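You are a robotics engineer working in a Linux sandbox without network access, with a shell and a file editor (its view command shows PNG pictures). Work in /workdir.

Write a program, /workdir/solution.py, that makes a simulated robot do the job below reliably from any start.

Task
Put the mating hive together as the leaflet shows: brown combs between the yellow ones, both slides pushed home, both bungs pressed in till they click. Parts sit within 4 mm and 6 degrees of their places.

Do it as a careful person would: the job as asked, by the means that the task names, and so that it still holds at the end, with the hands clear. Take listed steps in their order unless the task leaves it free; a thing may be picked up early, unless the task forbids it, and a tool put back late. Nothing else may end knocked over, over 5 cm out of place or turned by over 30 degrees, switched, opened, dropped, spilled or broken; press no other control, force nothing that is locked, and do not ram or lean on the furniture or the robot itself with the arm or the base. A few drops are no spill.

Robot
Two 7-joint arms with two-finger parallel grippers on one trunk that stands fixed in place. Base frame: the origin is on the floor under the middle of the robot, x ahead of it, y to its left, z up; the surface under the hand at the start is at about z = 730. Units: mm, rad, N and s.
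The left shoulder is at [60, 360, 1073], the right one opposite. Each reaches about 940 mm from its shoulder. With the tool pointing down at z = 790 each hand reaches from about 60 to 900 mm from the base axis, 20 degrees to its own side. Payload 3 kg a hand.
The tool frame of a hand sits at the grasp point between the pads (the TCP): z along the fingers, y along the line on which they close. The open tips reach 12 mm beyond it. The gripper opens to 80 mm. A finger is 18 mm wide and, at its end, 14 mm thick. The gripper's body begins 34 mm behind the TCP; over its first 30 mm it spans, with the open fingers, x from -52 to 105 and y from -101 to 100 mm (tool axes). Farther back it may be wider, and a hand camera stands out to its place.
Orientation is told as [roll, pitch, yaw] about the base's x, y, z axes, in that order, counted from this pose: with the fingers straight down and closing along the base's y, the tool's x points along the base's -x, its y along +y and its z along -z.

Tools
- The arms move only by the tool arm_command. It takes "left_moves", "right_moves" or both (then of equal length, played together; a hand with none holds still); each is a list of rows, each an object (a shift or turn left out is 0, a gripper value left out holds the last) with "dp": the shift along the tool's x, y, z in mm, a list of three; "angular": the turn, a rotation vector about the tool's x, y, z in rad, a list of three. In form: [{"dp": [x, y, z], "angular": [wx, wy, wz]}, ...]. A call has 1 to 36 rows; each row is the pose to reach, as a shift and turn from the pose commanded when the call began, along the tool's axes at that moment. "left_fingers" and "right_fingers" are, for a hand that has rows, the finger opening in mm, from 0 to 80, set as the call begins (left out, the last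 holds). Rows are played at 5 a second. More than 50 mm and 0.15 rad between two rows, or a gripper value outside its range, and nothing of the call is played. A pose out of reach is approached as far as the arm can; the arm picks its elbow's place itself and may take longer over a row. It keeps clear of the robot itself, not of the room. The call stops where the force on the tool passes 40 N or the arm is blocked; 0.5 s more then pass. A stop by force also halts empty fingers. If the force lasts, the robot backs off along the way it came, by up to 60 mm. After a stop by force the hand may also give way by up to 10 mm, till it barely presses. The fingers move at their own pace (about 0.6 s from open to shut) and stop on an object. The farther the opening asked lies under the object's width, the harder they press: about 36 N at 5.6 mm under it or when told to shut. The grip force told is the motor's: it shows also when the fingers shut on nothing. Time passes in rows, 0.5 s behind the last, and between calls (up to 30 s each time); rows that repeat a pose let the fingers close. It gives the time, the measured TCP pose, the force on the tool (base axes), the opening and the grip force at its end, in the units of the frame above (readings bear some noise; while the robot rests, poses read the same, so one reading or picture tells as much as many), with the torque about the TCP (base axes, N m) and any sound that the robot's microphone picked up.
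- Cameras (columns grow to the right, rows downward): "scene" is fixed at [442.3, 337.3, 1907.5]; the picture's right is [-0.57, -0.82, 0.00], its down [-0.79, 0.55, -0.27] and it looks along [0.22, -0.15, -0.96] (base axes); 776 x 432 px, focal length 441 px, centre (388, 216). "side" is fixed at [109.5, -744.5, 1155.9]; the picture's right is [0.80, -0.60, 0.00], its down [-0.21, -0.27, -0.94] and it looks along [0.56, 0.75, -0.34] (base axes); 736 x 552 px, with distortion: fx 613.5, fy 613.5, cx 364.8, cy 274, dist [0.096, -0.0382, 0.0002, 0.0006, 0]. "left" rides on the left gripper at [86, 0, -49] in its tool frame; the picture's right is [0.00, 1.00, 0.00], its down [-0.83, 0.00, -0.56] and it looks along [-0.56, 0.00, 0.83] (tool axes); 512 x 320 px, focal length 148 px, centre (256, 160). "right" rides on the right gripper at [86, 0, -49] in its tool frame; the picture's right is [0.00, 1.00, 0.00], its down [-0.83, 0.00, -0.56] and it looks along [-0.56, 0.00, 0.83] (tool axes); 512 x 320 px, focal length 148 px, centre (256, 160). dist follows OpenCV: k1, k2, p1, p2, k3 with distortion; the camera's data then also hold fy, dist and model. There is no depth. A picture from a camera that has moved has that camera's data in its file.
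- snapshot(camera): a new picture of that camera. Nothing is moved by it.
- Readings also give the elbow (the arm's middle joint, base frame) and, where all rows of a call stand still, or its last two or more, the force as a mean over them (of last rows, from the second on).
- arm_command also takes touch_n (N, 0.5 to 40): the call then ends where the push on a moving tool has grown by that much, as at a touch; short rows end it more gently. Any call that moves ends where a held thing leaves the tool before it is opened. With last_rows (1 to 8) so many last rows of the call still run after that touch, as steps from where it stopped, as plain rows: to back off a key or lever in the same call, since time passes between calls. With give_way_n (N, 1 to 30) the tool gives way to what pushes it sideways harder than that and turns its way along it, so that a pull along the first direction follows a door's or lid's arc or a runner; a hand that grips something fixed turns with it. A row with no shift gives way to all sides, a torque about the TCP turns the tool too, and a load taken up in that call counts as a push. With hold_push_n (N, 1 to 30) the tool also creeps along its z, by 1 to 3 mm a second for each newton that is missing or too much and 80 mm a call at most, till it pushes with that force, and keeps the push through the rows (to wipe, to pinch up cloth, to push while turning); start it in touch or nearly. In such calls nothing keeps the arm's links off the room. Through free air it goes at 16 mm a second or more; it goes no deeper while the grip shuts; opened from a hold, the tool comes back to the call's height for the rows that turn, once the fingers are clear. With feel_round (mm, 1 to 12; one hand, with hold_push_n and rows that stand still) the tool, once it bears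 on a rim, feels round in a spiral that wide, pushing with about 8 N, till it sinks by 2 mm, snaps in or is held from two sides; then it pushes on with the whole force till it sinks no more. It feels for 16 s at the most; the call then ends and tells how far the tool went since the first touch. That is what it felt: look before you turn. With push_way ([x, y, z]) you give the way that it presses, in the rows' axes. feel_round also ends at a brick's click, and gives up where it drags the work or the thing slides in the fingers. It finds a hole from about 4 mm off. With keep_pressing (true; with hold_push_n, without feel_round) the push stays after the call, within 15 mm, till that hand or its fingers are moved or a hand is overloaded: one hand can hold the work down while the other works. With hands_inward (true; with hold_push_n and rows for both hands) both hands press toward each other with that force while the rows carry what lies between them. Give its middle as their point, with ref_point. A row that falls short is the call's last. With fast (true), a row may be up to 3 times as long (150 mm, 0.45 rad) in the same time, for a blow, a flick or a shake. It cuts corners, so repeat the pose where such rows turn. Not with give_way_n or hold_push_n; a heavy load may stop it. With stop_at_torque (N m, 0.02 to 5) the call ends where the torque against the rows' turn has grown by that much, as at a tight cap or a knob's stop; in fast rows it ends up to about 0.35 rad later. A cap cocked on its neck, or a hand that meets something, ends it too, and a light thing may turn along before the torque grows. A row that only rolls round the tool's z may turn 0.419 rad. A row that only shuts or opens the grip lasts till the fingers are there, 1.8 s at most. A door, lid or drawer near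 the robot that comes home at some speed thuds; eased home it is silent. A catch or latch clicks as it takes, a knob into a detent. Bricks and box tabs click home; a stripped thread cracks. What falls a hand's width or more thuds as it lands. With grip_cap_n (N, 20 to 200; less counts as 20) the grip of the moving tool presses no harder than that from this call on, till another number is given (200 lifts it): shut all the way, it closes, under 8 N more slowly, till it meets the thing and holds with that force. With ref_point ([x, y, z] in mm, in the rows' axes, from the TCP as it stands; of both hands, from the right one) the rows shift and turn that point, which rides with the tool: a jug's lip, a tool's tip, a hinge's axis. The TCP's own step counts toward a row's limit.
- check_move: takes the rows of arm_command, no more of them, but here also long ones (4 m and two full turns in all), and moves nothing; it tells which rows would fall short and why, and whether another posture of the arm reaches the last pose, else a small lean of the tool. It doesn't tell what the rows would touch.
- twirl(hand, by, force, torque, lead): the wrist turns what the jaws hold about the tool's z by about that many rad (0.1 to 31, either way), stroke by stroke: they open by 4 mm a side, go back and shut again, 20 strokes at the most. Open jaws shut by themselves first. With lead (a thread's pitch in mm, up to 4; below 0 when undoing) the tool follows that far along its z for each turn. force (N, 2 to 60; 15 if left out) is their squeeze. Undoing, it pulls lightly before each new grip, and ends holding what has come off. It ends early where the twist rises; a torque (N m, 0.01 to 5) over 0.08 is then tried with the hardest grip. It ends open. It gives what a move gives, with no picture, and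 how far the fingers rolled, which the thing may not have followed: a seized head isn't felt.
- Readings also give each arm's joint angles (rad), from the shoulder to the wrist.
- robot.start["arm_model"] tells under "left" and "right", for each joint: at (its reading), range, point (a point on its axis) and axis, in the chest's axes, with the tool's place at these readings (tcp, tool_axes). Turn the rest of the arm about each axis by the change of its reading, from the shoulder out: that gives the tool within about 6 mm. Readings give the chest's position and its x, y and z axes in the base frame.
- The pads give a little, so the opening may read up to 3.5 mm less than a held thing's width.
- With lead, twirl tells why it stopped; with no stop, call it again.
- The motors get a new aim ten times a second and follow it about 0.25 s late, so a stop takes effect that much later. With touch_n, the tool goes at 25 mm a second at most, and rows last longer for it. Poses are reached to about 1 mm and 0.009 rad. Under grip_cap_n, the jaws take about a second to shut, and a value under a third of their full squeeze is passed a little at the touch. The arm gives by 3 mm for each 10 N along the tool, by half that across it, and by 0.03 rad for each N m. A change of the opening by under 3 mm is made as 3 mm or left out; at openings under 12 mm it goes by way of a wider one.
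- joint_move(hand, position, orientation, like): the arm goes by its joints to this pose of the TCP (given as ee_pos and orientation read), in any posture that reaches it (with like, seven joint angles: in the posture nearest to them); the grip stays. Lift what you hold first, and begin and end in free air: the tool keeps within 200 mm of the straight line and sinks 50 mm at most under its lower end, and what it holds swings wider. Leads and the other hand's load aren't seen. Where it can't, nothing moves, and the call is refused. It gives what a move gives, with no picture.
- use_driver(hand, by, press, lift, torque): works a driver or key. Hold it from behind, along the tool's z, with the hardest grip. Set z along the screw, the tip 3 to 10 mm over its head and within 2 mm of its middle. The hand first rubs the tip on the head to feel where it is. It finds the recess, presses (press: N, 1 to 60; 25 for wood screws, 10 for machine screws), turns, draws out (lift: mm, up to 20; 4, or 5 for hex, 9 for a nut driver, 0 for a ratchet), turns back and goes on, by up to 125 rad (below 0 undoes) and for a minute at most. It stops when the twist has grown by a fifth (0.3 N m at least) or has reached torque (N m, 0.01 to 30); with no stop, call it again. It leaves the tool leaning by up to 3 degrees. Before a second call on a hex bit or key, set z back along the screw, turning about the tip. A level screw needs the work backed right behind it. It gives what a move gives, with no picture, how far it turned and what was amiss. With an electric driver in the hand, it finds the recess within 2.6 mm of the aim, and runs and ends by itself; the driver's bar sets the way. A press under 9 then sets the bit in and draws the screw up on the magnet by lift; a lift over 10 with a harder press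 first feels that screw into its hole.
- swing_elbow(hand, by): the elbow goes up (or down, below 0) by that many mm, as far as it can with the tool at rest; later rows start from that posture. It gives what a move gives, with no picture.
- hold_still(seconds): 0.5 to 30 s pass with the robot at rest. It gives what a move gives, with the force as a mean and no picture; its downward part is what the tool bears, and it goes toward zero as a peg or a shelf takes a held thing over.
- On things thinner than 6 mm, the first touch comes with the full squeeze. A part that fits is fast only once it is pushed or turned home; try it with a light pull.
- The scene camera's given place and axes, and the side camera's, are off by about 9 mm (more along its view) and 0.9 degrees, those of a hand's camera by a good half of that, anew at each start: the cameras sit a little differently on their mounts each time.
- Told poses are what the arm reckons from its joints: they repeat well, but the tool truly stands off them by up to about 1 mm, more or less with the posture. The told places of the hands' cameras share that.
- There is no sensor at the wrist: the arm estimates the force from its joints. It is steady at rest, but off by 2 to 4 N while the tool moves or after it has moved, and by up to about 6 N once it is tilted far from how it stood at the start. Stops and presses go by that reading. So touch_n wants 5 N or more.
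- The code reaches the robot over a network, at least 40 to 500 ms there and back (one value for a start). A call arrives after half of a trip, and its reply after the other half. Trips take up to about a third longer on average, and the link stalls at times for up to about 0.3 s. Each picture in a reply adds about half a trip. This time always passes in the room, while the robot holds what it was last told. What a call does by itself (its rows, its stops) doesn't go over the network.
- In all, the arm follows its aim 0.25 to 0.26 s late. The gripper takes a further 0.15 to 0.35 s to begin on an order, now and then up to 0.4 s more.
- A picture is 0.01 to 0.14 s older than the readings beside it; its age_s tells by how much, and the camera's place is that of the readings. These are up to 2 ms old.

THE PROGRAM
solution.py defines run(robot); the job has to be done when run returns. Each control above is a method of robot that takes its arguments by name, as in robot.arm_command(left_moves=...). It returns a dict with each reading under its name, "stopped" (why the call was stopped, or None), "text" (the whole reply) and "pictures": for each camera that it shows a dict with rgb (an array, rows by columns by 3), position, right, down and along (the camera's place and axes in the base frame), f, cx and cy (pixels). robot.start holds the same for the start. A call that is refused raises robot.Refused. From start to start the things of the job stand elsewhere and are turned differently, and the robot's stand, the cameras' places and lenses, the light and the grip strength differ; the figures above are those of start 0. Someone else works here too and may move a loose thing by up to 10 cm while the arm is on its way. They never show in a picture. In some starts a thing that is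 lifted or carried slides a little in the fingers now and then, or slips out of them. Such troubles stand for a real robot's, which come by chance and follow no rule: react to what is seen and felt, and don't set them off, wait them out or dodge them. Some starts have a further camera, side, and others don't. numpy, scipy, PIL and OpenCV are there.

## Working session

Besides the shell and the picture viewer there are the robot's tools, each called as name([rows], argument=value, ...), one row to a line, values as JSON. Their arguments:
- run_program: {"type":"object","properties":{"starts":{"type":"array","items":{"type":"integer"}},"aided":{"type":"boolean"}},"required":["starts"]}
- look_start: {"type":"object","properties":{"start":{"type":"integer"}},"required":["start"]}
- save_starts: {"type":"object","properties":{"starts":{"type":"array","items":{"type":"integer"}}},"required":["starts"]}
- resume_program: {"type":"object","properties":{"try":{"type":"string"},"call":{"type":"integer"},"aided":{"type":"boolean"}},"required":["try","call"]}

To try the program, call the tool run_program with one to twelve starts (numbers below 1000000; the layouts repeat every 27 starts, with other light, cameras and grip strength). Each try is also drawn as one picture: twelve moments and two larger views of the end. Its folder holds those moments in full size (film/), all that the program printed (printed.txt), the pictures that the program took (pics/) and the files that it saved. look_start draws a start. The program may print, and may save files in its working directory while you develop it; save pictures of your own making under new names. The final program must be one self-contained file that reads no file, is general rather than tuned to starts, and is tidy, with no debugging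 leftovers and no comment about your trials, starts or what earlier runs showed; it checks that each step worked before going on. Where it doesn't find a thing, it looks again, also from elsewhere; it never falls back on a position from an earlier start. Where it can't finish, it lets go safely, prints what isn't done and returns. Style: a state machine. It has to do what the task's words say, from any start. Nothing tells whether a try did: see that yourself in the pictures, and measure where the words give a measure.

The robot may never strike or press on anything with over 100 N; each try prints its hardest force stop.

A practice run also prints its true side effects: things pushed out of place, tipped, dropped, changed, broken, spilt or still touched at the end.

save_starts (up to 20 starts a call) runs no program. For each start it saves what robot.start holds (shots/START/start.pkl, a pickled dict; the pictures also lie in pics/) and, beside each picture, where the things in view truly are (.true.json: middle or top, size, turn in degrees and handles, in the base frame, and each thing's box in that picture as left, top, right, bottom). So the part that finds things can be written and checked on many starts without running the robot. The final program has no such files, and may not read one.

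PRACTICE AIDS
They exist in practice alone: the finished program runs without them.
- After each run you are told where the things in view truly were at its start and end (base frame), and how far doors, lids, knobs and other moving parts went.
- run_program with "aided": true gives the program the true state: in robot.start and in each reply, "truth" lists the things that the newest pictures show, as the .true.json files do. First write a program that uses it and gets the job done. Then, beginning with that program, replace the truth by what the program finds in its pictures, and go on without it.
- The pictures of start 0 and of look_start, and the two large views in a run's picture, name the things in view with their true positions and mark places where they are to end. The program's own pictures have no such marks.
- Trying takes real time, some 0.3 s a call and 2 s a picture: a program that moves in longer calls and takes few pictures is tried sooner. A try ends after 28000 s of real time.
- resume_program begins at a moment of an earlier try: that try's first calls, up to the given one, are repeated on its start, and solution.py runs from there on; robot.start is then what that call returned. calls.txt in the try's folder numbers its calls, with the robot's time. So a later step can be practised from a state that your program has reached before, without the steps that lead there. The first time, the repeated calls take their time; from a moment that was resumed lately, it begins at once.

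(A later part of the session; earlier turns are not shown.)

```bash
cd /workdir && grep -n " q[-0-9]\|NOTE" runs/033_start118/log.txt | head -12 | cut -c1-200; grep -n "joint_move" runs/033_start118/calls.txt | head -5 | cut -c1-500; sed -n 158,164p runs/033_start118/calls.txt | cut -c1-300; grep -c NOTE runs/03[23]*/log.txt; grep -h NOTE runs/03[23]*/log.txt | head -20
```

```text
89:     #67 172s r 21r {'right_fingers': 80.0} [489.9, -400.3, 1059.8] F[0.5, -2.1, 0.3] op79.8  q0.9,-1.0
216:     #161 378s r 28r {'right_fingers': 24.0} [622.9, -129.6, 901.2] F[0.8, -1.3, 0.6] op24.5  q2.6,-2.2
218:     #163 390s r 28r {'right_fingers': 24.0} [623.0, -129.7, 901.5] F[0.5, -0.7, 0.1] op23.8  q2.6,-2.2
220:     #165 403s r 28r {'right_fingers': 24.0} [622.6, -130.0, 901.7] F[-1.0, -2.3, -0.4] op24.5  q2.6,-2.2
224:     #168 406s r 6r  [623.5, -130.1, 860.0] F[-0.4, -0.9, 0.8] op24.5  q2.6,-2.2
227:     #170 410s r 13r {'touch_n': 9} [625.3, -129.8, 832.7] F[0.1, -1.0, 0.4] op24.5  q2.6,-2.2
228:     #171 412s r 4r {'right_fingers': 0.0} [625.3, -129.8, 832.7] F[0.3, -1.0, 0.5] op3.8  q2.6,-2.2
230:     #172 414s r 8r  [624.5, -129.5, 854.9] F[0.3, -1.3, -0.2] op3.8  q2.6,-2.1
231:     #173 418s r 15r  [790.4, -65.3, 963.1] F[0.4, -3.0, 0.6] op3.8 ['right hand out of reach, approached as far as the arm can: row 13 (row 13: joint 1 at its end (1 is at the shoulder); short by
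235:     #175 419s r 4r {'right_fingers': 0.0} [790.6, -65.2, 963.5] F[0.4, -3.1, 0.6] op3.8  q2.9,-1.6
236:     #176 421s r 8r  [791.3, -67.1, 976.8] F[-0.4, -0.4, 0.2] op3.8 ['right hand out of reach, approached as far as the arm can: row 3 (row 3: joint 1 at its end (1 is at the shoulder); short by 1
238:     #178 422s r 8r  [791.3, -68.3, 986.5] F[-1.6, -1.0, 0.7] op3.8 ['right hand out of reach, approached as far as the arm can: row 4 (row 4: joint 1 at its end (1 is at the shoulder); short by 4
158 364.6 s snapshot
159 365.0 s snapshot
160 371.4 s arm_command
161 377.8 s arm_command
162 384.1 s arm_command
163 390.5 s arm_command
164 396.9 s arm_command
runs/032_start74/log.txt:4
runs/032_start76/log.txt:1
runs/032_start77/log.txt:1
runs/032_start78/log.txt:2
runs/032_start79/log.txt:2
runs/032_start80/log.txt:0
runs/032_start81/log.txt:2
runs/032_start83/log.txt:0
runs/032_start85/log.txt:0
runs/032_start87/log.txt:0
runs/032_start89/log.txt:0
runs/032_start91/log.txt:0
runs/033_start108/log.txt:1
runs/033_start109/log.txt:0
runs/033_start110/log.txt:0
runs/033_start111/log.txt:0
runs/033_start112/log.txt:0
runs/033_start113/log.txt:1
runs/033_start114/log.txt:1
runs/033_start115/log.txt:2
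runs/033_start116/log.txt:2
runs/033_start117/log.txt:0
runs/033_start118/log.txt:0
runs/033_start119/log.txt:0
     #126 NOTE joint_move [0.073, -0.414, -0.225, 2.566, 0.175, 0.853, -1.117] None
     #155 NOTE joint_move [0.461, -0.489, -0.6, 2.564, -0.068, 0.85, -0.935] None
     #194 NOTE joint_move [0.531, -0.513, -0.67, 2.566, -0.124, 0.845, -0.895] None
     #245 NOTE joint_move [-0.361, -0.408, 0.192, 2.555, 0.394, 0.89, -1.29] None
     #297 NOTE joint_move [0.452, -0.492, -0.592, 2.573, -0.077, 0.834, -0.93] None
     #381 NOTE joint_move [-0.438, -0.417, 0.267, 2.555, 0.431, 0.899, -1.309] None
     #290 NOTE joint_move [0.37, -0.469, -0.517, 2.576, -0.012, 0.827, -0.981] None
     #409 NOTE joint_move [0.658, -0.578, -0.792, 2.569, -0.246, 0.853, -0.806] None
     #187 NOTE joint_move [0.363, -0.466, -0.506, 2.573, -0.007, 0.836, -0.979] None
     #312 NOTE joint_move [0.456, -0.492, -0.595, 2.567, -0.075, 0.841, -0.927] None
     #100 NOTE joint_move [0.365, -0.463, -0.508, 2.567, -0.007, 0.841, -0.981] None
     #271 NOTE joint_move [-0.436, -0.415, 0.26, 2.552, 0.431, 0.908, -1.319] None
     #96 NOTE joint_move [0.365, -0.464, -0.506, 2.569, -0.005, 0.838, -0.977] None
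     #108 NOTE joint_move [0.391, -0.476, -0.532, 2.573, -0.024, 0.838, -0.963] None
     #342 NOTE joint_move [0.361, -0.469, -0.51, 2.573, -0.005, 0.833, -0.99] None
     #241 NOTE joint_move [-0.442, -0.419, 0.271, 2.552, 0.435, 0.908, -1.307] None
     #386 NOTE joint_move [0.394, -0.471, -0.541, 2.574, -0.021, 0.833, -0.972] None
     #275 NOTE joint_move [0.421, -0.478, -0.562, 2.564, -0.04, 0.841, -0.956] None
     #304 NOTE joint_move [0.36, -0.468, -0.499, 2.573, -0.012, 0.836, -0.97] None
```

```bash
cd /workdir && dev/lg 033_start112 100 150 | grep -v "^   see.* body" | cut -c1-175 | head -130
```

```text
DRAG [queen grid] #100 211s cpu29
     #101 214s r 16r  [664.2, -1.4, 842.2] F[2.1, 1.3, -10.5] op13.9  
     #102 216s r 7r  [664.6, -0.7, 831.3] F[0.6, 0.5, -8.1] op13.9  
     #103 218s r 4r {fingers: 36.0} [665.3, -0.6, 831.1] F[2.2, 1.2, -1.5] op36.0  
     #104 220s r 8r  [665.5, -0.2, 900.8] F[1.9, 0.0, -1.8] op36.0  
PLAN [queen grid] #106 220s cpu29
   plan grid right (621.6 -189.4 735.8 y-97.6 l1.7) -> (725.2 -30.3 747.0 y-95.0 l0.0) grip [ 0.  0. 95.] tilt 0
APPROACH [queen grid] #106 220s cpu30
     #108 227s r 18r {fingers: 24.0} [621.2, -191.9, 901.2] F[-0.5, 0.8, -3.3] op24.1  
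   see v[109, 110] block m0.69 w0.64 n253 g1.3 d[ 1.5 -0.4 -0. ] 0.2deg err[-0.1 -0.1 -0.2] yaw-97/-97 tilt0
   see v[109, 110] grid m0.55 w0.51 n104 g1.0 d[-1.4 -1.  -0. ] 1.7deg err[-0.5 -0.2 -0.3] yaw-97/-97 tilt3
GRIP [queen grid] #110 227s cpu30
     #111 229s r 6r  [621.4, -195.0, 858.4] F[0.2, 0.9, -1.5] op24.1  
   see v[112] block m0.77 w0.68 n249 g1.0 d[-0.4  0.  -0. ] 0.3deg err[-0.6 -0.1 -0.2] yaw-97/-97 tilt0
   see v[112] grid m0.77 w0.44 n93 g0.7 d[ 1.5 -0.4 -0.2] 0.4deg err[ 0.7 -0.7 -0.5] yaw-96/-97 tilt3
     #113 233s r 13r {touch_n: 9} [622.8, -195.3, 830.6] F[-0.1, 0.4, -0.5] op24.1  
     #114 234s r 4r {fingers: 0.0} [622.9, -195.0, 830.8] F[-0.3, 0.5, -1.6] op4.1  
CARRY [queen grid] #114 234s cpu30
     #115 236s r 8r  [622.8, -195.1, 852.3] F[1.2, 1.1, -0.6] op4.1  
     #116 240s r 16r  [725.7, -31.1, 962.5] F[1.7, 1.0, -2.6] op4.1  
INSERT [queen grid] #116 240s cpu30
   see v[117, 118] grid(held) m0.76 w0.68 n156 g0.7 d[-0.9  0.8  1.3] 0.7deg err[-0.6 -0.6 -1.1] yaw-95/-95 tilt0
     #119 243s r 9r {touch_n: 9} [728.3, -28.6, 941.9] F[-0.2, 2.0, -1.2] op4.1  
     #120 244s r 2r {touch_n: 9} [728.3, -28.6, 942.1] F[-0.2, 2.0, -1.2] op4.1  
   see v[121, 122] grid(held) m0.74 w0.67 n151 g0.7 d[0. 0. 0.] 0.0deg err[-0.6 -0.4 -1.5] yaw-95/-95 tilt1
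     #123 247s r 11r {touch_n: 8} [728.5, -28.7, 934.9] F[-1.4, 0.7, 4.7] op4.1  
   see v[124, 125] grid(held) m0.76 w0.66 n146 g0.7 d[ 0. -0.  0.] 0.0deg err[-0.  -0.5 -1.7] yaw-95/-95 tilt1
     #126 249s r 4r {touch_n: 9} [728.4, -29.4, 937.0] F[0.9, 1.7, -1.3] op4.1  
   see v[127, 128] grid(held) m0.74 w0.65 n150 g0.7 d[0. 0. 0.] 0.0deg err[-0.7 -1.1 -1.6] yaw-94/-95 tilt1
     #129 251s r 3r {touch_n: 9} [728.4, -29.2, 942.2] F[0.2, 1.3, -1.7] op4.1  
   see v[130, 131] grid(held) m0.74 w0.67 n152 g0.7 d[0. 0. 0.] 0.0deg err[-0.7 -0.9 -1.4] yaw-95/-95 tilt1
     #132 254s r 11r {touch_n: 8} [728.3, -28.9, 934.4] F[-0.3, -0.6, 4.1] op4.1  
   see v[133, 134] grid(held) m0.76 w0.62 n147 g0.7 d[-0.  0. -0.] 0.0deg err[-1.  -0.6 -1.2] yaw-95/-95 tilt2
     #135 256s r 4r {touch_n: 9} [727.7, -30.4, 937.9] F[1.0, 2.1, -2.2] op4.1  
   see v[136, 137] grid(held) m0.72 w0.65 n150 g0.7 d[-0. -0. -0.] 0.0deg err[-0.6 -1.2 -1.7] yaw-94/-95 tilt1
     #138 258s r 3r {touch_n: 9} [728.8, -29.9, 941.8] F[0.0, 1.0, -1.7] op4.1  
   see v[139, 140] grid(held) m0.74 w0.67 n152 g0.7 d[ 0.  0. -0.] 0.0deg err[-0.1 -0.4 -1.8] yaw-94/-94 tilt1
     #141 261s r 11r {touch_n: 8} [729.0, -29.1, 934.5] F[-0.9, 0.8, 4.7] op4.1  
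   see v[142, 143] grid(held) m0.74 w0.63 n147 g0.7 d[ 0. -0.  0.] 0.0deg err[-0.6 -0.6 -2.1] yaw-94/-95 tilt2
     #144 263s r 4r {touch_n: 9} [728.1, -29.3, 937.8] F[-0.4, 0.4, -3.7] op4.1  
   see v[145, 146] grid(held) m0.75 w0.66 n151 g0.7 d[-0. -0.  0.] 0.0deg err[-1.1 -0.4 -1.8] yaw-95/-95 tilt1
     #147 264s r 3r {touch_n: 9} [728.7, -27.5, 941.8] F[0.7, 0.6, -3.0] op4.1  
   see v[148, 149] grid(held) m0.73 w0.65 n151 g0.7 d[-0. -0.  0.] 0.0deg err[-0.1 -0.3 -1.8] yaw-94/-95 tilt1
     #150 268s r 11r {touch_n: 8} [729.0, -27.5, 934.4] F[0.5, 0.6, -0.6] op4.1 [stopped in row 11 (right hand): TOUCH] 
     #151 269s r 4r  [728.4, -27.3, 937.7] F[1.3, 1.2, -0.9] op4.1  
   see v[152, 153] grid(held) m0.74 w0.62 n152 g0.7 d[ 0.  0. -0.] 0.0deg err[-1.1 -0.8 -1.9] yaw-94/-95 tilt2
     #154 271s r 3r {touch_n: 9} [729.6, -29.2, 940.8] F[0.2, 0.7, -1.5] op4.1  
   see v[155, 156] grid(held) m0.74 w0.65 n151 g0.7 d[0. 0. 0.] 0.0deg err[-1.2 -1.1 -1.8] yaw-95/-95 tilt1
     #157 274s r 11r {touch_n: 8} [729.9, -29.1, 934.3] F[-2.8, 1.4, 5.6] op4.1  
   see v[158, 159] grid(held) m0.75 w0.63 n145 g0.7 d[ 0.  0. -0.] 0.0deg err[-0.4 -0.9 -1.3] yaw-95/-95 tilt2
     #160 276s r 5r {touch_n: 9} [727.0, -28.6, 937.6] F[1.2, 0.9, -2.1] op4.1  
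   see v[161, 162] grid(held) m0.74 w0.66 n149 g0.7 d[0. 0. 0.] 0.0deg err[-1.2 -0.3 -2. ] yaw-95/-95 tilt1
     #163 278s r 3r {touch_n: 9} [727.8, -29.6, 942.3] F[1.5, 1.1, -2.3] op4.1  
   see v[164, 165] grid(held) m0.74 w0.65 n151 g0.7 d[0. 0. 0.] 0.0deg err[-1.4 -0.3 -1.3] yaw-94/-95 tilt1
     #166 281s r 11r {touch_n: 8} [727.3, -29.0, 934.3] F[-1.5, 2.9, 2.3] op4.1  
   see v[167, 168] grid(held) m0.74 w0.64 n150 g0.7 d[-0.  0. -0.] 0.0deg err[-0.4 -1.5 -1.3] yaw-94/-95 tilt2
     #169 283s r 5r {touch_n: 9} [729.0, -31.0, 938.0] F[0.2, -0.2, -3.4] op4.1  
   see v[170, 171] grid(held) m0.73 w0.63 n152 g0.7 d[0. 0. 0.] 0.0deg err[-1.1 -0.8 -1.6] yaw-95/-95 tilt1
     #172 285s r 3r {touch_n: 9} [730.4, -30.3, 941.8] F[-0.5, 0.1, -2.3] op4.1  
   see v[173, 174] grid(held) m0.72 w0.64 n152 g0.7 d[0. 0. 0.] 0.0deg err[-0.4 -0.4 -1.8] yaw-94/-95 tilt2
     #175 288s r 11r {touch_n: 8} [730.1, -30.5, 934.3] F[-0.6, 0.5, 1.5] op4.1  
   see v[176, 177] grid(held) m0.73 w0.63 n141 g0.7 d[-0.  0.  0.] 0.0deg err[-0.5 -0.4 -1.3] yaw-94/-95 tilt2
     #178 290s r 5r {touch_n: 9} [729.5, -28.1, 938.2] F[1.3, 1.0, -2.5] op4.1  
   see v[179, 180] grid(held) m0.73 w0.62 n152 g0.7 d[-0.  0. -0.] 0.0deg err[-1.4 -0.9 -1.4] yaw-95/-95 tilt2
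     #181 292s r 3r {touch_n: 9} [730.3, -27.7, 941.5] F[0.2, 1.9, -2.2] op4.1  
   see v[182, 183] grid(held) m0.75 w0.64 n152 g0.7 d[ 0. -0.  0.] 0.0deg err[-0.6 -0.6 -2.1] yaw-94/-95 tilt2
     #184 295s r 11r {touch_n: 8} [729.8, -26.7, 934.1] F[1.3, 0.4, 4.1] op4.1  
   see v[185, 186] grid(held) m0.73 w0.64 n148 g0.7 d[ 0.  0. -0.] 0.0deg err[-0.9 -0.3 -1.5] yaw-94/-95 tilt2
     #187 297s r 5r {touch_n: 9} [727.5, -27.7, 937.7] F[1.4, 0.9, -2.2] op4.1  
   see v[188, 189] grid(held) m0.72 w0.63 n150 g0.7 d[ 0.  0. -0.] 0.0deg err[-1.5 -0.2 -1.9] yaw-94/-95 tilt2
     #190 299s r 3r {touch_n: 9} [726.4, -27.7, 942.1] F[0.7, 1.0, -2.7] op4.1  
   see v[191, 192] grid(held) m0.73 w0.61 n152 g0.7 d[ 0.  0. -0.] 0.0deg err[-1.3 -0.5 -1.5] yaw-95/-95 tilt2
     #193 302s r 11r {touch_n: 8} [726.5, -27.4, 933.3] F[0.3, 0.4, 2.8] op4.1  
   see v[194, 195] grid(held) m0.73 w0.65 n148 g0.7 d[0. 0. 0.] 0.0deg err[-0.9 -0.2 -2.3] yaw-95/-95 tilt3
     #196 304s r 6r {touch_n: 9} [726.4, -30.5, 940.9] F[-1.4, 2.4, -3.3] op4.1  
   see v[197, 198] grid(held) m0.74 w0.62 n152 g0.7 d[ 0. -0.  0.] 0.0deg err[-1.7 -0.6 -1.7] yaw-95/-95 tilt2
     #199 307s r 11r {touch_n: 8} [727.3, -30.6, 934.6] F[2.5, 0.2, -0.9] op4.1 [stopped in row 10 (right hand): TOUCH] 
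     #200 308s r 4r  [726.6, -30.6, 938.4] F[0.7, 0.4, -1.8] op4.1  
   see v[201, 202] grid(held) m0.73 w0.61 n150 g0.7 d[ 0.  0. -0.] 0.0deg err[-2.2 -0.6 -1.2] yaw-94/-95 tilt3
queen grid: it doesnt go in
RECOVER [queen grid] #202 308s cpu36
   TRUE [(grid, [728.0, -31.0, 895.0], -95.0, 3)]
     #204 310s r 4r {fingers: 0.0} [726.6, -30.6, 938.3] F[0.7, 0.5, -1.8] op4.1  
CARRY [queen grid] #204 310s cpu36
     #205 313s r 8r  [726.3, -30.7, 960.4] F[1.0, 1.1, 0.0] op4.1  
     #206 314s r 2r  [728.0, -29.4, 963.3] F[2.2, 1.8, -1.3] op4.1  
INSERT [queen grid] #206 314s cpu36
   see v[207, 208] grid(held) m0.76 w0.68 n155 g0.7 d[ 0.7  0.2 -0.1] 1.2deg err[-1.4 -1.2 -1.2] yaw-95/-95 tilt2
     #209 316s r 8r {touch_n: 9} [728.3, -29.2, 941.6] F[1.0, 2.5, -3.5] op4.1  
     #210 317s r 2r {touch_n: 9} [728.3, -29.2, 941.7] F[0.9, 2.4, -3.4] op4.1  
   see v[211, 212] grid(held) m0.73 w0.67 n152 g0.7 d[-0.  0. -0.] 0.0deg err[-1.  -1.  -1.8] yaw-94/-95 tilt1
     #213 321s r 11r {touch_n: 8} [729.5, -28.5, 934.4] F[1.6, 0.9, -0.6] op4.1 [stopped in row 11 (right hand): TOUCH] 
     #214 322s r 4r  [729.2, -28.6, 937.6] F[1.0, -0.4, -1.7] op4.1  
   see v[215, 216] grid(held) m0.73 w0.63 n152 g0.7 d[0. 0. 0.] 0.0deg err[-0.8 -1.3 -1.9] yaw-95/-95 tilt2
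     #217 324s r 3r {touch_n: 9} [728.8, -28.7, 941.1] F[0.7, 0.8, -1.3] op4.1  
   see v[218, 219] grid(held) m0.73 w0.65 n152 g0.7 d[ 0.  0. -0.] 0.0deg err[-1.2 -0.4 -1.4] yaw-95/-95 tilt2
     #220 327s r 11r {touch_n: 8} [728.8, -28.7, 934.2] F[-0.1, 0.2, 5.1] op4.1  
   see v[221, 222] grid(held) m0.74 w0.64 n146 g0.7 d[-0.  0.  0.] 0.0deg err[-0.9 -0.6 -1.3] yaw-94/-95 tilt2
     #223 329s r 4r {touch_n: 9} [728.6, -29.7, 937.5] F[1.3, -0.7, -1.0] op4.1  
   see v[224, 225] grid(held) m0.73 w0.65 n150 g0.7 d[ 0.  0. -0.] 0.0deg err[-0.9 -0.4 -2. ] yaw-94/-95 tilt1
     #226 330s r 3r {touch_n: 9} [728.2, -31.2, 941.9] F[-1.0, 1.5, 0.2] op4.1  
   see v[227, 228] grid(held) m0.75 w0.66 n152 g0.7 d[-0.  0. -0.] 0.0deg err[-1.3 -0.9 -1.6] yaw-94/-95 tilt1
     #229 334s r 11r {touch_n: 8} [728.4, -30.1, 933.8] F[0.2, 1.3, 5.9] op4.1  
   see v[230, 231] grid(held) m0.74 w0.65 n147 g0.7 d[0. 0. 0.] 0.0deg err[-1.3 -0.9 -1.7] yaw-94/-95 tilt2
     #232 336s r 5r {touch_n: 9} [728.1, -28.3, 938.0] F[0.4, 0.8, -1.8] op4.1  
   see v[233, 234] grid(held) m0.74 w0.63 n151 g0.7 d[-0.  0. -0.] 0.0deg err[-1.4 -1.2 -1.5] yaw-95/-95 tilt1
     #235 338s r 3r {touch_n: 9} [729.0, -28.2, 942.3] F[1.4, 0.0, -1.9] op4.1  
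   see v[236, 237] grid(held) m0.73 w0.66 n151 g0.7 d[0. 0. 0.] 0.0deg err[-1.2 -0.9 -2.2] yaw-95/-95 tilt2
     #238 341s r 11r {touch_n: 8} [729.5, -27.8, 933.7] F[2.8, 1.3, 4.2] op4.1  
   see v[239, 240] grid(held) m0.73 w0.65 n147 g0.7 d[-0.  0.  0.] 0.0deg err[-2.3 -0.5 -1.8] yaw-95/-95 tilt2
```

```bash
cd /workdir && dev/lg 033_start112 97 400 | grep "see.* body" | cut -c1-175 | awk 'NR<14 || NR%8==0' | head -40; dev/lg 033_start112 240 200 | grep -v "see.* body" | grep -v "^   see.*grid(held" | cut -c1-150 | sed -n '12,60p'
```

```text
   see v[105, 106] body m0.71 w0.64 n659 g0.7 d[ 0.7 -0.2 -0. ] 0.0deg err[-0.9 -1.4  0.5] yaw-94/-95 tilt0
   see v[117, 118] body m0.77 w0.71 n830 g1.3 d[2.3 0.7 0. ] 0.1deg err[ 1.4 -0.7  0.5] yaw-94/-95 tilt0
   see v[121, 122] body m0.77 w0.71 n880 g1.1 d[-0.1 -0.1  0. ] 0.0deg err[ 1.2 -0.9  0.5] yaw-94/-95 tilt0
   see v[124, 125] body m0.76 w0.70 n874 g1.1 d[0.1 0.1 0. ] 0.0deg err[ 1.3 -0.8  0.5] yaw-94/-95 tilt0
   see v[127, 128] body m0.77 w0.71 n885 g1.1 d[-0.2 -0.1 -0. ] 0.0deg err[ 1.2 -0.8  0.5] yaw-94/-95 tilt0
   see v[130, 131] body m0.77 w0.70 n882 g1.1 d[-0.   0.1  0. ] 0.0deg err[ 1.1 -0.8  0.5] yaw-94/-95 tilt0
   see v[133, 134] body m0.77 w0.71 n874 g1.1 d[ 0.3 -0.1 -0. ] 0.0deg err[ 1.4 -0.9  0.5] yaw-94/-95 tilt0
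   see v[136, 137] body m0.77 w0.71 n879 g1.1 d[ 0.2 -0.   0. ] 0.0deg err[ 1.6 -0.9  0.5] yaw-94/-95 tilt0
   see v[139, 140] body m0.77 w0.71 n880 g1.1 d[-0.4  0.1 -0. ] 0.0deg err[ 1.2 -0.8  0.5] yaw-94/-95 tilt0
   see v[142, 143] body m0.77 w0.71 n869 g1.1 d[ 0.1 -0.2  0. ] 0.0deg err[ 1.3 -0.9  0.5] yaw-94/-95 tilt0
   see v[145, 146] body m0.77 w0.71 n889 g1.1 d[ 0.1  0.1 -0. ] 0.0deg err[ 1.4 -0.8  0.5] yaw-94/-95 tilt0
   see v[148, 149] body m0.77 w0.70 n878 g1.1 d[ 0. -0.  0.] 0.0deg err[ 1.4 -0.9  0.5] yaw-94/-95 tilt0
   see v[152, 153] body m0.77 w0.70 n879 g1.1 d[ 0.  0. -0.] 0.0deg err[ 1.4 -0.8  0.5] yaw-94/-95 tilt0
   see v[161, 162] body m0.77 w0.71 n886 g1.1 d[-0.1 -0.3 -0. ] 0.0deg err[ 1.2 -1.   0.5] yaw-94/-95 tilt0
   see v[185, 186] body m0.77 w0.71 n868 g1.1 d[-0.2  0.1 -0. ] 0.0deg err[ 1.2 -0.6  0.5] yaw-94/-95 tilt0
   see v[215, 216] body m0.77 w0.71 n882 g1.1 d[-0.2 -0.1  0. ] 0.0deg err[ 1.2 -0.9  0.6] yaw-94/-95 tilt0
   see v[239, 240] body m0.77 w0.71 n879 g1.0 d[-0.1 -0.1 -0. ] 0.0deg err[ 2.3 -1.   0.5] yaw-94/-95 tilt0
   see v[264, 265] body m0.77 w0.72 n879 g1.1 d[-0.1 -0.  -0. ] 0.0deg err[ 2.2 -1.   0.5] yaw-94/-95 tilt0
   see v[336, 337] body m0.69 w0.56 n718 g0.7 d[-0.   0.1  0. ] 0.0deg err[-0.3  0.7  0.4] yaw-95/-95 tilt0
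   see v[385, 386] body m0.71 w0.57 n691 g0.8 d[ 0.1  0.8 -0. ] 0.0deg err[-0.9 -0.5  0.4] yaw-95/-95 tilt0
   see v[432, 433] body m0.72 w0.57 n693 g0.7 d[-0.1  0.3 -0. ] 0.0deg err[-0.8 -0.4  0.3] yaw-95/-95 tilt0
     #290 388s r 10r {touch_n: 8} [621.4, -195.5, 850.9] F[2.6, 0.4, -0.3] op4.1 [stopped in row 8 (right hand): TOUCH] 
     #291 390s r 4r  [620.6, -194.4, 854.0] F[0.5, 1.3, -1.1] op4.1  
   see v[292, 293] block m0.74 w0.67 n264 g1.0 d[ 0. -0. -0.] 0.1deg err[-0.9 -0.6 -0.2] yaw-96/-97 tilt0
     #294 391s r 2r {touch_n: 9} [620.9, -194.5, 855.6] F[-0.3, 2.2, -0.6] op4.1  
   see v[295, 296] block m0.74 w0.67 n266 g1.0 d[-0.  -0.1  0. ] 0.0deg err[-0.9 -0.7 -0.2] yaw-96/-97 tilt0
     #297 393s r 10r {touch_n: 8} [621.2, -194.8, 850.9] F[1.7, 1.3, 0.4] op4.1 [stopped in row 8 (right hand): TOUCH] 
     #298 395s r 5r  [621.3, -194.7, 853.6] F[1.5, 1.4, -0.4] op4.1  
   see v[299, 300] block m0.71 w0.62 n265 g1.0 d[-0.1 -0.  -0. ] 0.0deg err[-1.1 -0.7 -0.2] yaw-96/-97 tilt0
     #301 396s r 2r {touch_n: 9} [621.1, -195.8, 855.6] F[0.8, 2.0, -1.2] op4.1  
   see v[302, 303] block m0.74 w0.66 n284 g1.1 d[ 0.1  0.  -0. ] 0.1deg err[-1.  -0.7 -0.2] yaw-96/-97 tilt0
     #304 399s r 10r {touch_n: 8} [621.3, -196.4, 846.0] F[2.1, 0.9, -1.5] op4.1  
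   see v[305, 306] block m0.72 w0.60 n243 g1.0 d[-0.2  0.   0. ] 0.1deg err[-1.2 -0.6 -0.2] yaw-96/-97 tilt0
     #307 401s r 5r {touch_n: 10} [620.9, -194.7, 837.5] F[0.3, 1.1, -0.9] op4.1  
     #308 404s r 10r {touch_n: 7} [621.4, -194.5, 831.7] F[1.7, 1.1, 3.3] op4.1  
RELEASE [queen grid] #308 404s cpu43
     #309 406s r 4r {fingers: 24.0} [621.1, -194.7, 830.1] F[1.0, 0.6, 0.3] op24.1  
     #310 407s r 6r  [621.0, -195.1, 875.0] F[2.0, 1.4, -1.6] op24.1  
CHECK [queen grid] #310 407s cpu43
   see v[311, 312] block m0.74 w0.66 n281 g1.2 d[0.4 1.1 0. ] 0.0deg err[-0.8 -0.5 -0.1] yaw-96/-97 tilt0
   see v[311, 312] grid m0.64 w0.52 n100 g0.8 d[-0.9 -0.4  0.1] 1.4deg err[ 0.2 -5.3 -0.3] yaw-96/-97 tilt2
PLAN [queen grid] #312 407s cpu43
   plan grid right (622.1 -190.4 735.7 y-96.6 l2.0) -> (727.4 -29.9 747.0 y-95.0 l0.0) grip [ 0.  0. 95.] tilt 0
APPROACH [queen grid] #312 407s cpu44
     #314 417s r 34r {fingers: 24.0} [622.3, -194.4, 899.7] F[0.5, 1.0, -0.2] op24.1  
   see v[315, 316] block m0.74 w0.67 n228 g1.3 d[1.  1.7 0. ] 0.0deg err[ 0.2  1.2 -0.1] yaw-96/-97 tilt0
   see v[315, 316] grid m0.41 w0.35 n94 g1.1 d[-1.3  0.5 -0.1] 1.2deg err[-0.2 -3.1 -0.4] yaw-97/-97 tilt2
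GRIP [queen grid] #316 417s cpu44
     #317 419s r 6r  [621.8, -191.8, 858.2] F[0.2, 1.3, 0.5] op24.1  
   see v[318] block m0.75 w0.66 n218 g1.0 d[ 0.8  0.2 -0. ] 0.1deg err[ 1.   1.4 -0.2] yaw-96/-97 tilt0
   see v[318] grid m0.30 w0.31 n120 g0.8 d[ 0.5 -0.6  0. ] 1.8deg err[ 1.1 -3.5 -0.4] yaw-98/-97 tilt2
     #319 423s r 13r {touch_n: 9} [623.4, -192.2, 829.9] F[0.6, 2.1, -0.5] op24.1  
     #320 424s r 4r {fingers: 0.0} [623.4, -192.2, 829.9] F[0.5, 2.9, -0.6] op4.1  
CARRY [queen grid] #320 424s cpu44
     #321 427s r 8r  [622.6, -192.0, 852.0] F[-0.9, 1.7, -1.1] op4.1  
     #322 430s r 16r  [727.6, -30.1, 961.4] F[1.1, 2.2, -0.9] op4.1  
INSERT [queen grid] #322 430s cpu44
     #325 433s r 8r {touch_n: 9} [728.4, -29.3, 939.5] F[-0.4, 1.5, -0.7] op4.1  
     #326 434s r 2r {touch_n: 9} [728.4, -29.3, 939.5] F[-0.4, 1.6, -0.7] op4.1  
     #329 437s r 11r {touch_n: 8} [727.3, -29.3, 929.2] F[0.8, 2.5, -2.1] op4.1  
     #332 442s r 20r {touch_n: 10} [727.4, -29.3, 847.6] F[1.2, 5.5, -0.8] op4.1  
     #333 445s r 10r {touch_n: 7} [727.8, -29.1, 841.7] F[2.1, 4.4, 2.6] op4.1  
RELEASE [queen grid] #333 445s cpu45
     #334 447s r 4r {fingers: 24.0} [727.4, -29.5, 839.9] F[-0.1, 2.1, -0.9] op24.1  
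     #335 448s r 6r  [727.2, -29.8, 884.4] F[1.3, -0.4, -0.4] op24.1  
CHECK [queen grid] #335 448s cpu45
   see v[336, 337] grid m0.58 w0.53 n114 g0.7 d[0.1 0.  0.2] 0.1deg err[-0.9  1.1 -1. ] yaw-94/-95 tilt0
   miss grid out 0.1 aside 0.5 deg 0.2 True
   miss grid out 0.1 aside 0.5 deg 0.2 True
CHOOSE [queen grid] #337 448s cpu45
```

```bash
cd /workdir && dev/lg 033_start112 470 60 | cut -c1-175 | head -70; dev/lg 033_start117 290 22 | cut -c1-175;  export OMP_NUM_THREADS=1; python dev/t_st.py 033_start117 294 | cut -c1-300 | head -4
```

```text
RELEASE [yellow frame by the entrance] #475 665s cpu58
     #476 667s l 4r {fingers: 20.0} [741.2, 133.8, 870.1] F[-0.3, 0.8, 1.6] op19.7  
     #477 669s l 7r  [741.4, 134.4, 914.9] F[0.5, 0.5, -3.1] op19.7  
CHECK [yellow frame by the entrance] #477 669s cpu58
   see v[478, 479] body m0.74 w0.66 n557 g0.9 d[-0.1  0.3  0. ] 0.0deg err[-1.  -0.3  0.4] yaw-95/-95 tilt0
   see v[478, 479] foundation m0.80 w0.56 n97 g0.9 d[-1.2 -0.1 -0.1] 0.3deg err[-1.6  0.1 -0.1] yaw85/-95 tilt0
   miss foundation out -0.1 aside 1.3 deg 0.3 True
   miss foundation out -0.1 aside 1.3 deg 0.3 True
CHOOSE [yellow frame by the entrance] #479 669s cpu58
REVIEW [yellow frame by the entrance] #479 669s cpu58
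   see v[481, 482] body m0.74 w0.68 n587 g1.3 d[0.  0.1 0. ] 0.0deg err[-0.9 -0.2  0.4] yaw-95/-95 tilt0
   see v[481, 482] floor m0.78 w0.57 n181 g1.8 d[-0.9 -0.9  0.3] 1.5deg err[-0.9  1.1  0.5] yaw-94/-95 tilt0
   miss floor out 0.5 aside 1.4 deg 1.5 True
   see v[481, 482] body m0.74 w0.68 n587 g1.3 d[ 0.  0. -0.] 0.0deg err[-0.9 -0.2  0.4] yaw-95/-95 tilt0
   see v[481, 482] gate m0.00 w0.50 n8 g1.3 d[0. 0. 0.] 0.0deg err[-1.2  0.4 -1.5] yaw-95/-95 tilt1
   miss gate out -0.0 aside 0.0 deg 0.0 True
   see v[481, 482] body m0.74 w0.68 n587 g1.3 d[-0.  0. -0.] 0.0deg err[-0.9 -0.2  0.4] yaw-95/-95 tilt0
   see v[481, 482] grid m0.59 w0.50 n72 g1.4 d[ 0.3 -0.3 15.5] 0.3deg err[-1.6 -0.4 14.4] yaw-95/-95 tilt0
   miss grid out 15.5 aside 0.4 deg 0.3 False
   see v[481, 482] body m0.74 w0.68 n581 g1.3 d[-0.  0.  0.] 0.0deg err[-0.9 -0.2  0.4] yaw-95/-95 tilt0
   see v[481, 482] feeder m0.77 w0.68 n148 g1.2 d[-0.3 -0.9  1. ] 0.7deg err[-1.2  1.1  0.1] yaw84/-95 tilt0
   miss feeder out 1.0 aside 1.5 deg 0.7 True
   see v[481, 482] body m0.74 w0.68 n581 g1.3 d[-0.  0.  0.] 0.0deg err[-0.9 -0.2  0.4] yaw-95/-95 tilt0
   see v[481, 482] comb m0.69 w0.54 n97 g1.6 d[-1.1 -0.2 -0.4] 0.9deg err[-1.6  1.3 -0.5] yaw85/-95 tilt0
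   miss comb out -0.4 aside 1.2 deg 0.9 True
   see v[481, 482] body m0.74 w0.68 n581 g1.3 d[-0. -0. -0.] 0.0deg err[-0.9 -0.2  0.4] yaw-95/-95 tilt0
   see v[481, 482] comb m0.72 w0.54 n94 g1.4 d[-1.  -0.4 -0.4] 0.4deg err[-1.5  1.  -0.4] yaw85/-95 tilt0
   miss comb out -0.4 aside 1.3 deg 0.4 True
   see v[481, 482] body m0.74 w0.68 n581 g1.3 d[-0.  0.  0.] 0.0deg err[-0.9 -0.2  0.4] yaw-95/-95 tilt0
   see v[481, 482] comb m0.78 w0.57 n82 g1.3 d[-1.1 -0.2 -0.2] 0.3deg err[-1.7  0.4 -0.3] yaw85/-95 tilt0
   miss comb out -0.2 aside 1.1 deg 0.3 True
   see v[481, 482] body m0.74 w0.68 n581 g1.3 d[-0. -0. -0.] 0.0deg err[-0.9 -0.2  0.4] yaw-95/-95 tilt0
   see v[481, 482] foundation m0.77 w0.53 n104 g1.4 d[-0.4 -0.  -0.1] 0.2deg err[-2.1  0.8 -0.1] yaw84/-95 tilt0
   miss foundation out -0.1 aside 0.5 deg 0.2 True
   see v[481, 482] body m0.74 w0.68 n581 g1.3 d[-0. -0.  0.] 0.0deg err[-0.9 -0.2  0.4] yaw-95/-95 tilt0
   see v[481, 482] foundation m0.76 w0.55 n91 g1.3 d[-1.2  0.1 -0.2] 0.6deg err[-1.5  0.3 -0.3] yaw85/-95 tilt0
   miss foundation out -0.2 aside 1.3 deg 0.6 True
CHOOSE [yellow frame by the entrance] #482 672s cpu60
PLAN [queen grid] #482 672s cpu60
queen grid: no way to do it
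RECOVER [queen grid] #482 672s cpu61
   TRUE [(grid, [726.0, -29.0, 800.0], -95.0, 0)]
CHOOSE [queen grid] #483 672s cpu61
PLAN [queen grid] #483 672s cpu61
queen grid: no way to do it
RECOVER [queen grid] #483 672s cpu63
   TRUE [(grid, [726.0, -29.0, 800.0], -95.0, 0)]
SEARCH [queen grid] #484 672s cpu63
   see v[506, 498] roof m0.74 w0.63 n1215 g2.1 d[-0.2 -0.2  0. ] 0.1deg err[-0.6 -0.3 -0.4] yaw-92/-93 tilt0
   see v[500, 498] body m0.73 w0.70 n1699 g1.6 d[ 0.1 -0.2 -0. ] 0.1deg err[-0.8 -0.3  0.4] yaw-94/-95 tilt0
   see v[487, 498] crown m0.79 w0.70 n612 g2.5 d[0.1 0.1 0. ] 0.1deg err[-1.5  1.1  0. ] yaw-94/-94 tilt0
   see v[498, 500] rack m0.66 w0.63 n1201 g1.9 d[-0.2  0.6  0. ] 0.0deg err[-1.5  0.7  0.3] yaw88/-92 tilt0
   see v[506, 489] block m0.78 w0.70 n645 g2.0 d[-1.   0.2  0. ] 0.8deg err[-1.   1.7 -0.1] yaw-97/-99 tilt0
   see v[495, 487] leaflet m0.70 w0.51 n561 g2.3 d[-0.6  0.   1. ] 0.1deg 
   see v[498, 487] bung m0.68 w0.57 n62 g1.9 d[ 0.  0. -0.] 0.0deg err[-0.7  0.6  0.2] yaw0/-8 tilt0
   see v[487, 489] bung m0.63 w0.58 n76 g2.1 d[ 0.   0.1 -0. ] 0.0deg err[-1.1  1.2  0.2] yaw0/35 tilt0
   miss floor out -0.0 aside 0.0 deg 0.0 True
   miss gate out 0.0 aside 0.0 deg 0.0 True
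   miss feeder out -0.0 aside 0.0 deg 0.0 True
   miss comb out 0.0 aside 0.0 deg 0.0 True
CHOOSE [yellow frame by the entrance] #290 531s cpu45
REVIEW [yellow frame by the entrance] #290 531s cpu45
   see v[293, 294] body m0.73 w0.70 n576 g1.3 d[-0.5  0.4 -0. ] 0.1deg err[-0.5 -1.1  0.5] yaw-90/-90 tilt0
   see v[293, 294] floor m0.79 w0.63 n168 g1.9 d[-0.3 -0.2  0.4] 0.4deg err[0.4 0.1 0.7] yaw-90/-90 tilt0
   miss floor out 0.2 aside 0.1 deg 0.4 True
   see v[293, 294] body m0.72 w0.70 n578 g1.3 d[-0.   0.1  0. ] 0.0deg err[-0.6 -1.   0.5] yaw-90/-90 tilt0
   see v[293, 294] gate m0.81 w0.50 n36 g2.1 d[ 0.3 -0.1  0.1] 0.2deg err[-1.1 -1.1 -1.4] yaw-90/-90 tilt1
   miss gate out 0.1 aside 0.4 deg 0.2 True
   see v[293, 294] body m0.72 w0.70 n578 g1.3 d[-0.  0. -0.] 0.0deg err[-0.6 -1.   0.5] yaw-90/-90 tilt0
   see v[293, 294] grid m0.55 w0.43 n68 g1.3 d[0.3 0.6 0.2] 0.4deg err[ 0.1 -0.7 -0.8] yaw-90/-90 tilt0
   miss grid out 0.2 aside 0.4 deg 0.4 True
   see v[293, 294] body m0.72 w0.70 n578 g1.3 d[-0.  0.  0.] 0.0deg err[-0.6 -1.   0.5] yaw-90/-90 tilt0
   see v[293, 294] feeder m0.77 w0.64 n145 g1.3 d[ 0.8 -1.7  0.6] 0.4deg err[-0.8  0.1 -0.3] yaw-90/-91 tilt0
   miss feeder out 0.6 aside 2.0 deg 0.4 True
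   see v[293, 294] body m0.72 w0.70 n578 g1.3 d[0. 0. 0.] 0.0deg err[-0.6 -1.   0.5] yaw-90/-90 tilt0
   see v[293, 294] comb m0.74 w0.55 n100 g1.4 d[ 0.2  0.4 -0.2] 0.2deg err[-1.3  0.2 -0.2] yaw89/-90 tilt0
   miss comb out -0.2 aside 0.5 deg 0.2 True
   see v[293, 294] body m0.72 w0.70 n578 g1.3 d[ 0.  0. -0.] 0.0deg err[-0.6 -1.   0.5] yaw-90/-90 tilt0
   see v[293, 294] comb m0.78 w0.57 n89 g1.5 d[ 0.6 -0.6 -0.1] 0.4deg err[-0.5 -0.9 -0.1] yaw89/-90 tilt0
   miss comb out -0.1 aside 1.2 deg 0.4 True
   see v[293, 294] body m0.72 w0.70 n578 g1.3 d[ 0.  0. -0.] 0.0deg err[-0.6 -1.   0.5] yaw-90/-90 tilt0
   see v[293, 294] comb m0.77 w0.54 n82 g1.3 d[-0.5  0.2 -0.1] 0.2deg err[-1.2  0.  -0.1] yaw89/-90 tilt0Traceback (most recent call last):
  File "/workdir/dev/t_st.py", line 10, in <module>
    places=step.places(J.bench.all(step.host)[0]);P=Planner(t,things);R=Planner(t,things,True)
                                                                        ~~~~~~~^^^^^^^^^^^^^^^
  File "/workdir/src/f_plan.py", line 214, in __init__
    grips, attitudes = RESCUES[thing.kind] if fallen else ([], [])
                       ~~~~~~~^^^^^^^^^^^^
KeyError: 'crown'
```

```bash
cd /workdir && grep -A45 "crown board: no way" runs/033_start117/log.txt | grep -v "miss\|^     #" | cut -c1-170 | head -30; echo; for f in runs/02[6-9]*/log.txt runs/03*/log.txt; do awk -v f=$f '/^REVIEW/{r=1;next} /^[A-Z]+ \[/{r=0} r&&/see/{p=$0} r&&/miss.*False/{print f, p, $0}' $f; done | cut -c1-230
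```

```text
crown board: no way to do it
RECOVER [crown board] #294 543s cpu100
   TRUE [('crown', [800.0, 263.0, 743.0], -89.0, 0)]
CHOOSE [crown board] #295 543s cpu100
PLAN [crown board] #295 543s cpu100
crown board: no way to do it
RECOVER [crown board] #295 543s cpu151
   TRUE [('crown', [800.0, 263.0, 743.0], -89.0, 0)]
SEARCH [crown board] #296 543s cpu151
   see v[319, 311] roof m0.77 w0.68 n1139 g2.2 d[ 0.1 -0.8  0. ] 0.0deg err[-0.5 -1.1 -0.4] yaw-89/-90 tilt0
   see v[302, 300] body m0.75 w0.74 n1710 g1.6 d[ 0.1 -0.2 -0. ] 0.0deg err[-0.5 -1.2  0.4] yaw-90/-90 tilt0
   see v[300, 308] crown m0.85 w0.81 n727 g2.0 d[ 0.2  0.1 -0. ] 0.0deg err[ 0.1 -0.2  0. ] yaw90/-89 tilt0
   see v[311, 313] rack m0.66 w0.64 n1349 g1.7 d[-0.3  0.6 -0. ] 0.1deg err[-0.6  0.1  0.3] yaw100/-79 tilt0
   see v[300, 302] block m0.73 w0.59 n648 g2.2 d[-1.2 -0.3  0. ] 0.0deg err[-0.5 -0.1 -0.2] yaw-95/-96 tilt0
   see v[300, 313] leaflet m0.26 w0.24 n701 g1.3 d[ 0. -0.  1.] 0.0deg 
   see v[311, 300] bung m0.69 w0.57 n65 g2.3 d[-0.  0. -0.] 0.0deg err[ 0.1 -0.4  0.2] yaw0/-24 tilt0
   see v[302, 317] bung m0.70 w0.58 n61 g2.3 d[ 0.  -0.1  0. ] 0.0deg err[-0.9  0.2  0.2] yaw0/-66 tilt0
CHOOSE [crown board] #320 648s cpu156
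PLAN [crown board] #320 648s cpu156
   plan crown left (800.1 262.8 730.0 y90.8 l0.0) -> (730.4 -69.9 854.9 y89.5 l0.0) grip [ 0.  0. 26.] tilt 10
APPROACH [crown board] #320 648s cpu156
   see v[322, 323] crown m0.84 w0.73 n182 g0.8 d[-0.1 -0.7  0. ] 0.0deg err[-0.  -0.9  0. ] yaw90/-89 tilt0
GRIP [crown board] #323 657s cpu156
   see v[325] crown m0.82 w0.70 n152 g0.5 d[ 0.1 -0.   0.1] 0.0deg err[ 0.1 -0.9  0.1] yaw90/-89 tilt0

runs/026_start11/log.txt    see v[311, 312] grid m0.56 w0.46 n57 d[ 1.1 -1.9  4.2] 2.0deg err[ 0.9 -3.4  3.2] yaw-89/-90 tilt0    miss grid out 4.2 aside 1.0 deg 1.7 False
runs/026_start17/log.txt    see v[385, 386] gate m0.75 w0.56 n20 d[-0.1  0.8  3.1] 1.1deg err[-0.4  0.2  2.7] yaw-94/-94 tilt0    miss gate out 4.3 aside 0.8 deg 0.2 False
runs/026_start2/log.txt    see v[365, 366] grid m0.61 w0.49 n57 d[ 0.9 -2.5  3.4] 1.2deg err[-0.9 -3.6  3.5] yaw-89/90 tilt0    miss grid out 4.5 aside 1.2 deg 1.3 False
runs/028_start55/log.txt    see v[561, 562] floor m0.73 w0.56 n161 d[-3.4  0.9 -0.2] 0.8deg err[ 0.1 -0.   0.2] yaw-80/-80 tilt0    miss floor out 3.0 aside 1.8 deg 0.8 False
runs/028_start56/log.txt    see v[491, 492] floor m0.77 w0.60 n167 d[-3.2  0.3  0. ] 2.1deg err[-0.5  0.9  0.4] yaw-90/-90 tilt0    miss floor out 2.8 aside 1.8 deg 2.1 False
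runs/028_start75/log.txt    see v[438, 439] floor m0.72 w0.58 n164 d[-2.7  0.6  0.2] 0.8deg err[-1.3 -0.4  0.6] yaw-89/-90 tilt0    miss floor out 2.6 aside 0.7 deg 0.8 False
runs/032_start74/log.txt    see v[509, 510] crown m0.72 w0.66 n310 g1.2 d[-0.5  1.2  0.9] 0.6deg err[-0.7  0.1  0.6] yaw-89/-90 tilt0    miss crown out 0.6 aside 2.9 deg 0.4 False
runs/032_start77/log.txt    see v[423, 424] roof m0.70 w0.56 n450 g0.9 d[ 3.3 -1.8 -1. ] 1.3deg err[ 1.1 -0.1 -0.9] yaw-90/90 tilt0    miss roof out -1.0 aside 4.7 deg 1.3 False
runs/032_start87/log.txt    see v[261, 262] gate m0.41 w0.42 n7 g1.3 d[-0.3 -1.1 14.7] 0.3deg err[-1.7 -0.4 13.1] yaw-90/-90 tilt2    miss gate out 14.6 aside 1.0 deg 0.3 False
runs/032_start89/log.txt    see v[345, 346] foundation m0.79 w0.55 n109 g1.3 d[-0.7 -2.3 -0.1] 3.3deg err[-0.1 -1.4 -0.2] yaw-95/-95 tilt0    miss foundation out -0.1 aside 5.0 deg 3.3 False
runs/032_start89/log.txt    see v[438, 439] crown m0.70 w0.62 n306 g1.3 d[-0.2 -0.2  0.5] 0.3deg err[-0.5  1.3  0.2] yaw-94/85 tilt0    miss crown out 0.2 aside 3.6 deg 0.4 False
runs/033_start108/log.txt    see v[397, 398] crown m0.77 w0.72 n304 g1.1 d[-0.3  1.2  0.7] 0.9deg err[0.5 0.8 0. ] yaw-79/-80 tilt0    miss crown out 0.0 aside 4.1 deg 0.3 False
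runs/033_start110/log.txt    see v[430, 431] crown m0.76 w0.71 n303 g1.2 d[-0.2  0.3  0.7] 0.7deg err[-1.  -0.5  0.8] yaw-87/93 tilt0    miss crown out 0.8 aside 7.3 deg 2.8 False
runs/033_start112/log.txt    see v[481, 482] grid m0.59 w0.50 n72 g1.4 d[ 0.3 -0.3 15.5] 0.3deg err[-1.6 -0.4 14.4] yaw-95/-95 tilt0    miss grid out 15.5 aside 0.4 deg 0.3 False
runs/033_start115/log.txt    see v[457, 458] crown m0.76 w0.72 n311 g1.0 d[0.2 0.5 0.4] 0.7deg err[-0.9  0.1  0.7] yaw97/-83 tilt0    miss crown out 0.7 aside 4.5 deg 2.9 False
runs/033_start119/log.txt    see v[399, 400] crown m0.77 w0.72 n334 g1.0 d[ 0.1 -0.4  1. ] 1.1deg err[ 0.4 -0.4  0. ] yaw-90/-90 tilt0    miss crown out 0.0 aside 5.1 deg 0.6 False
```

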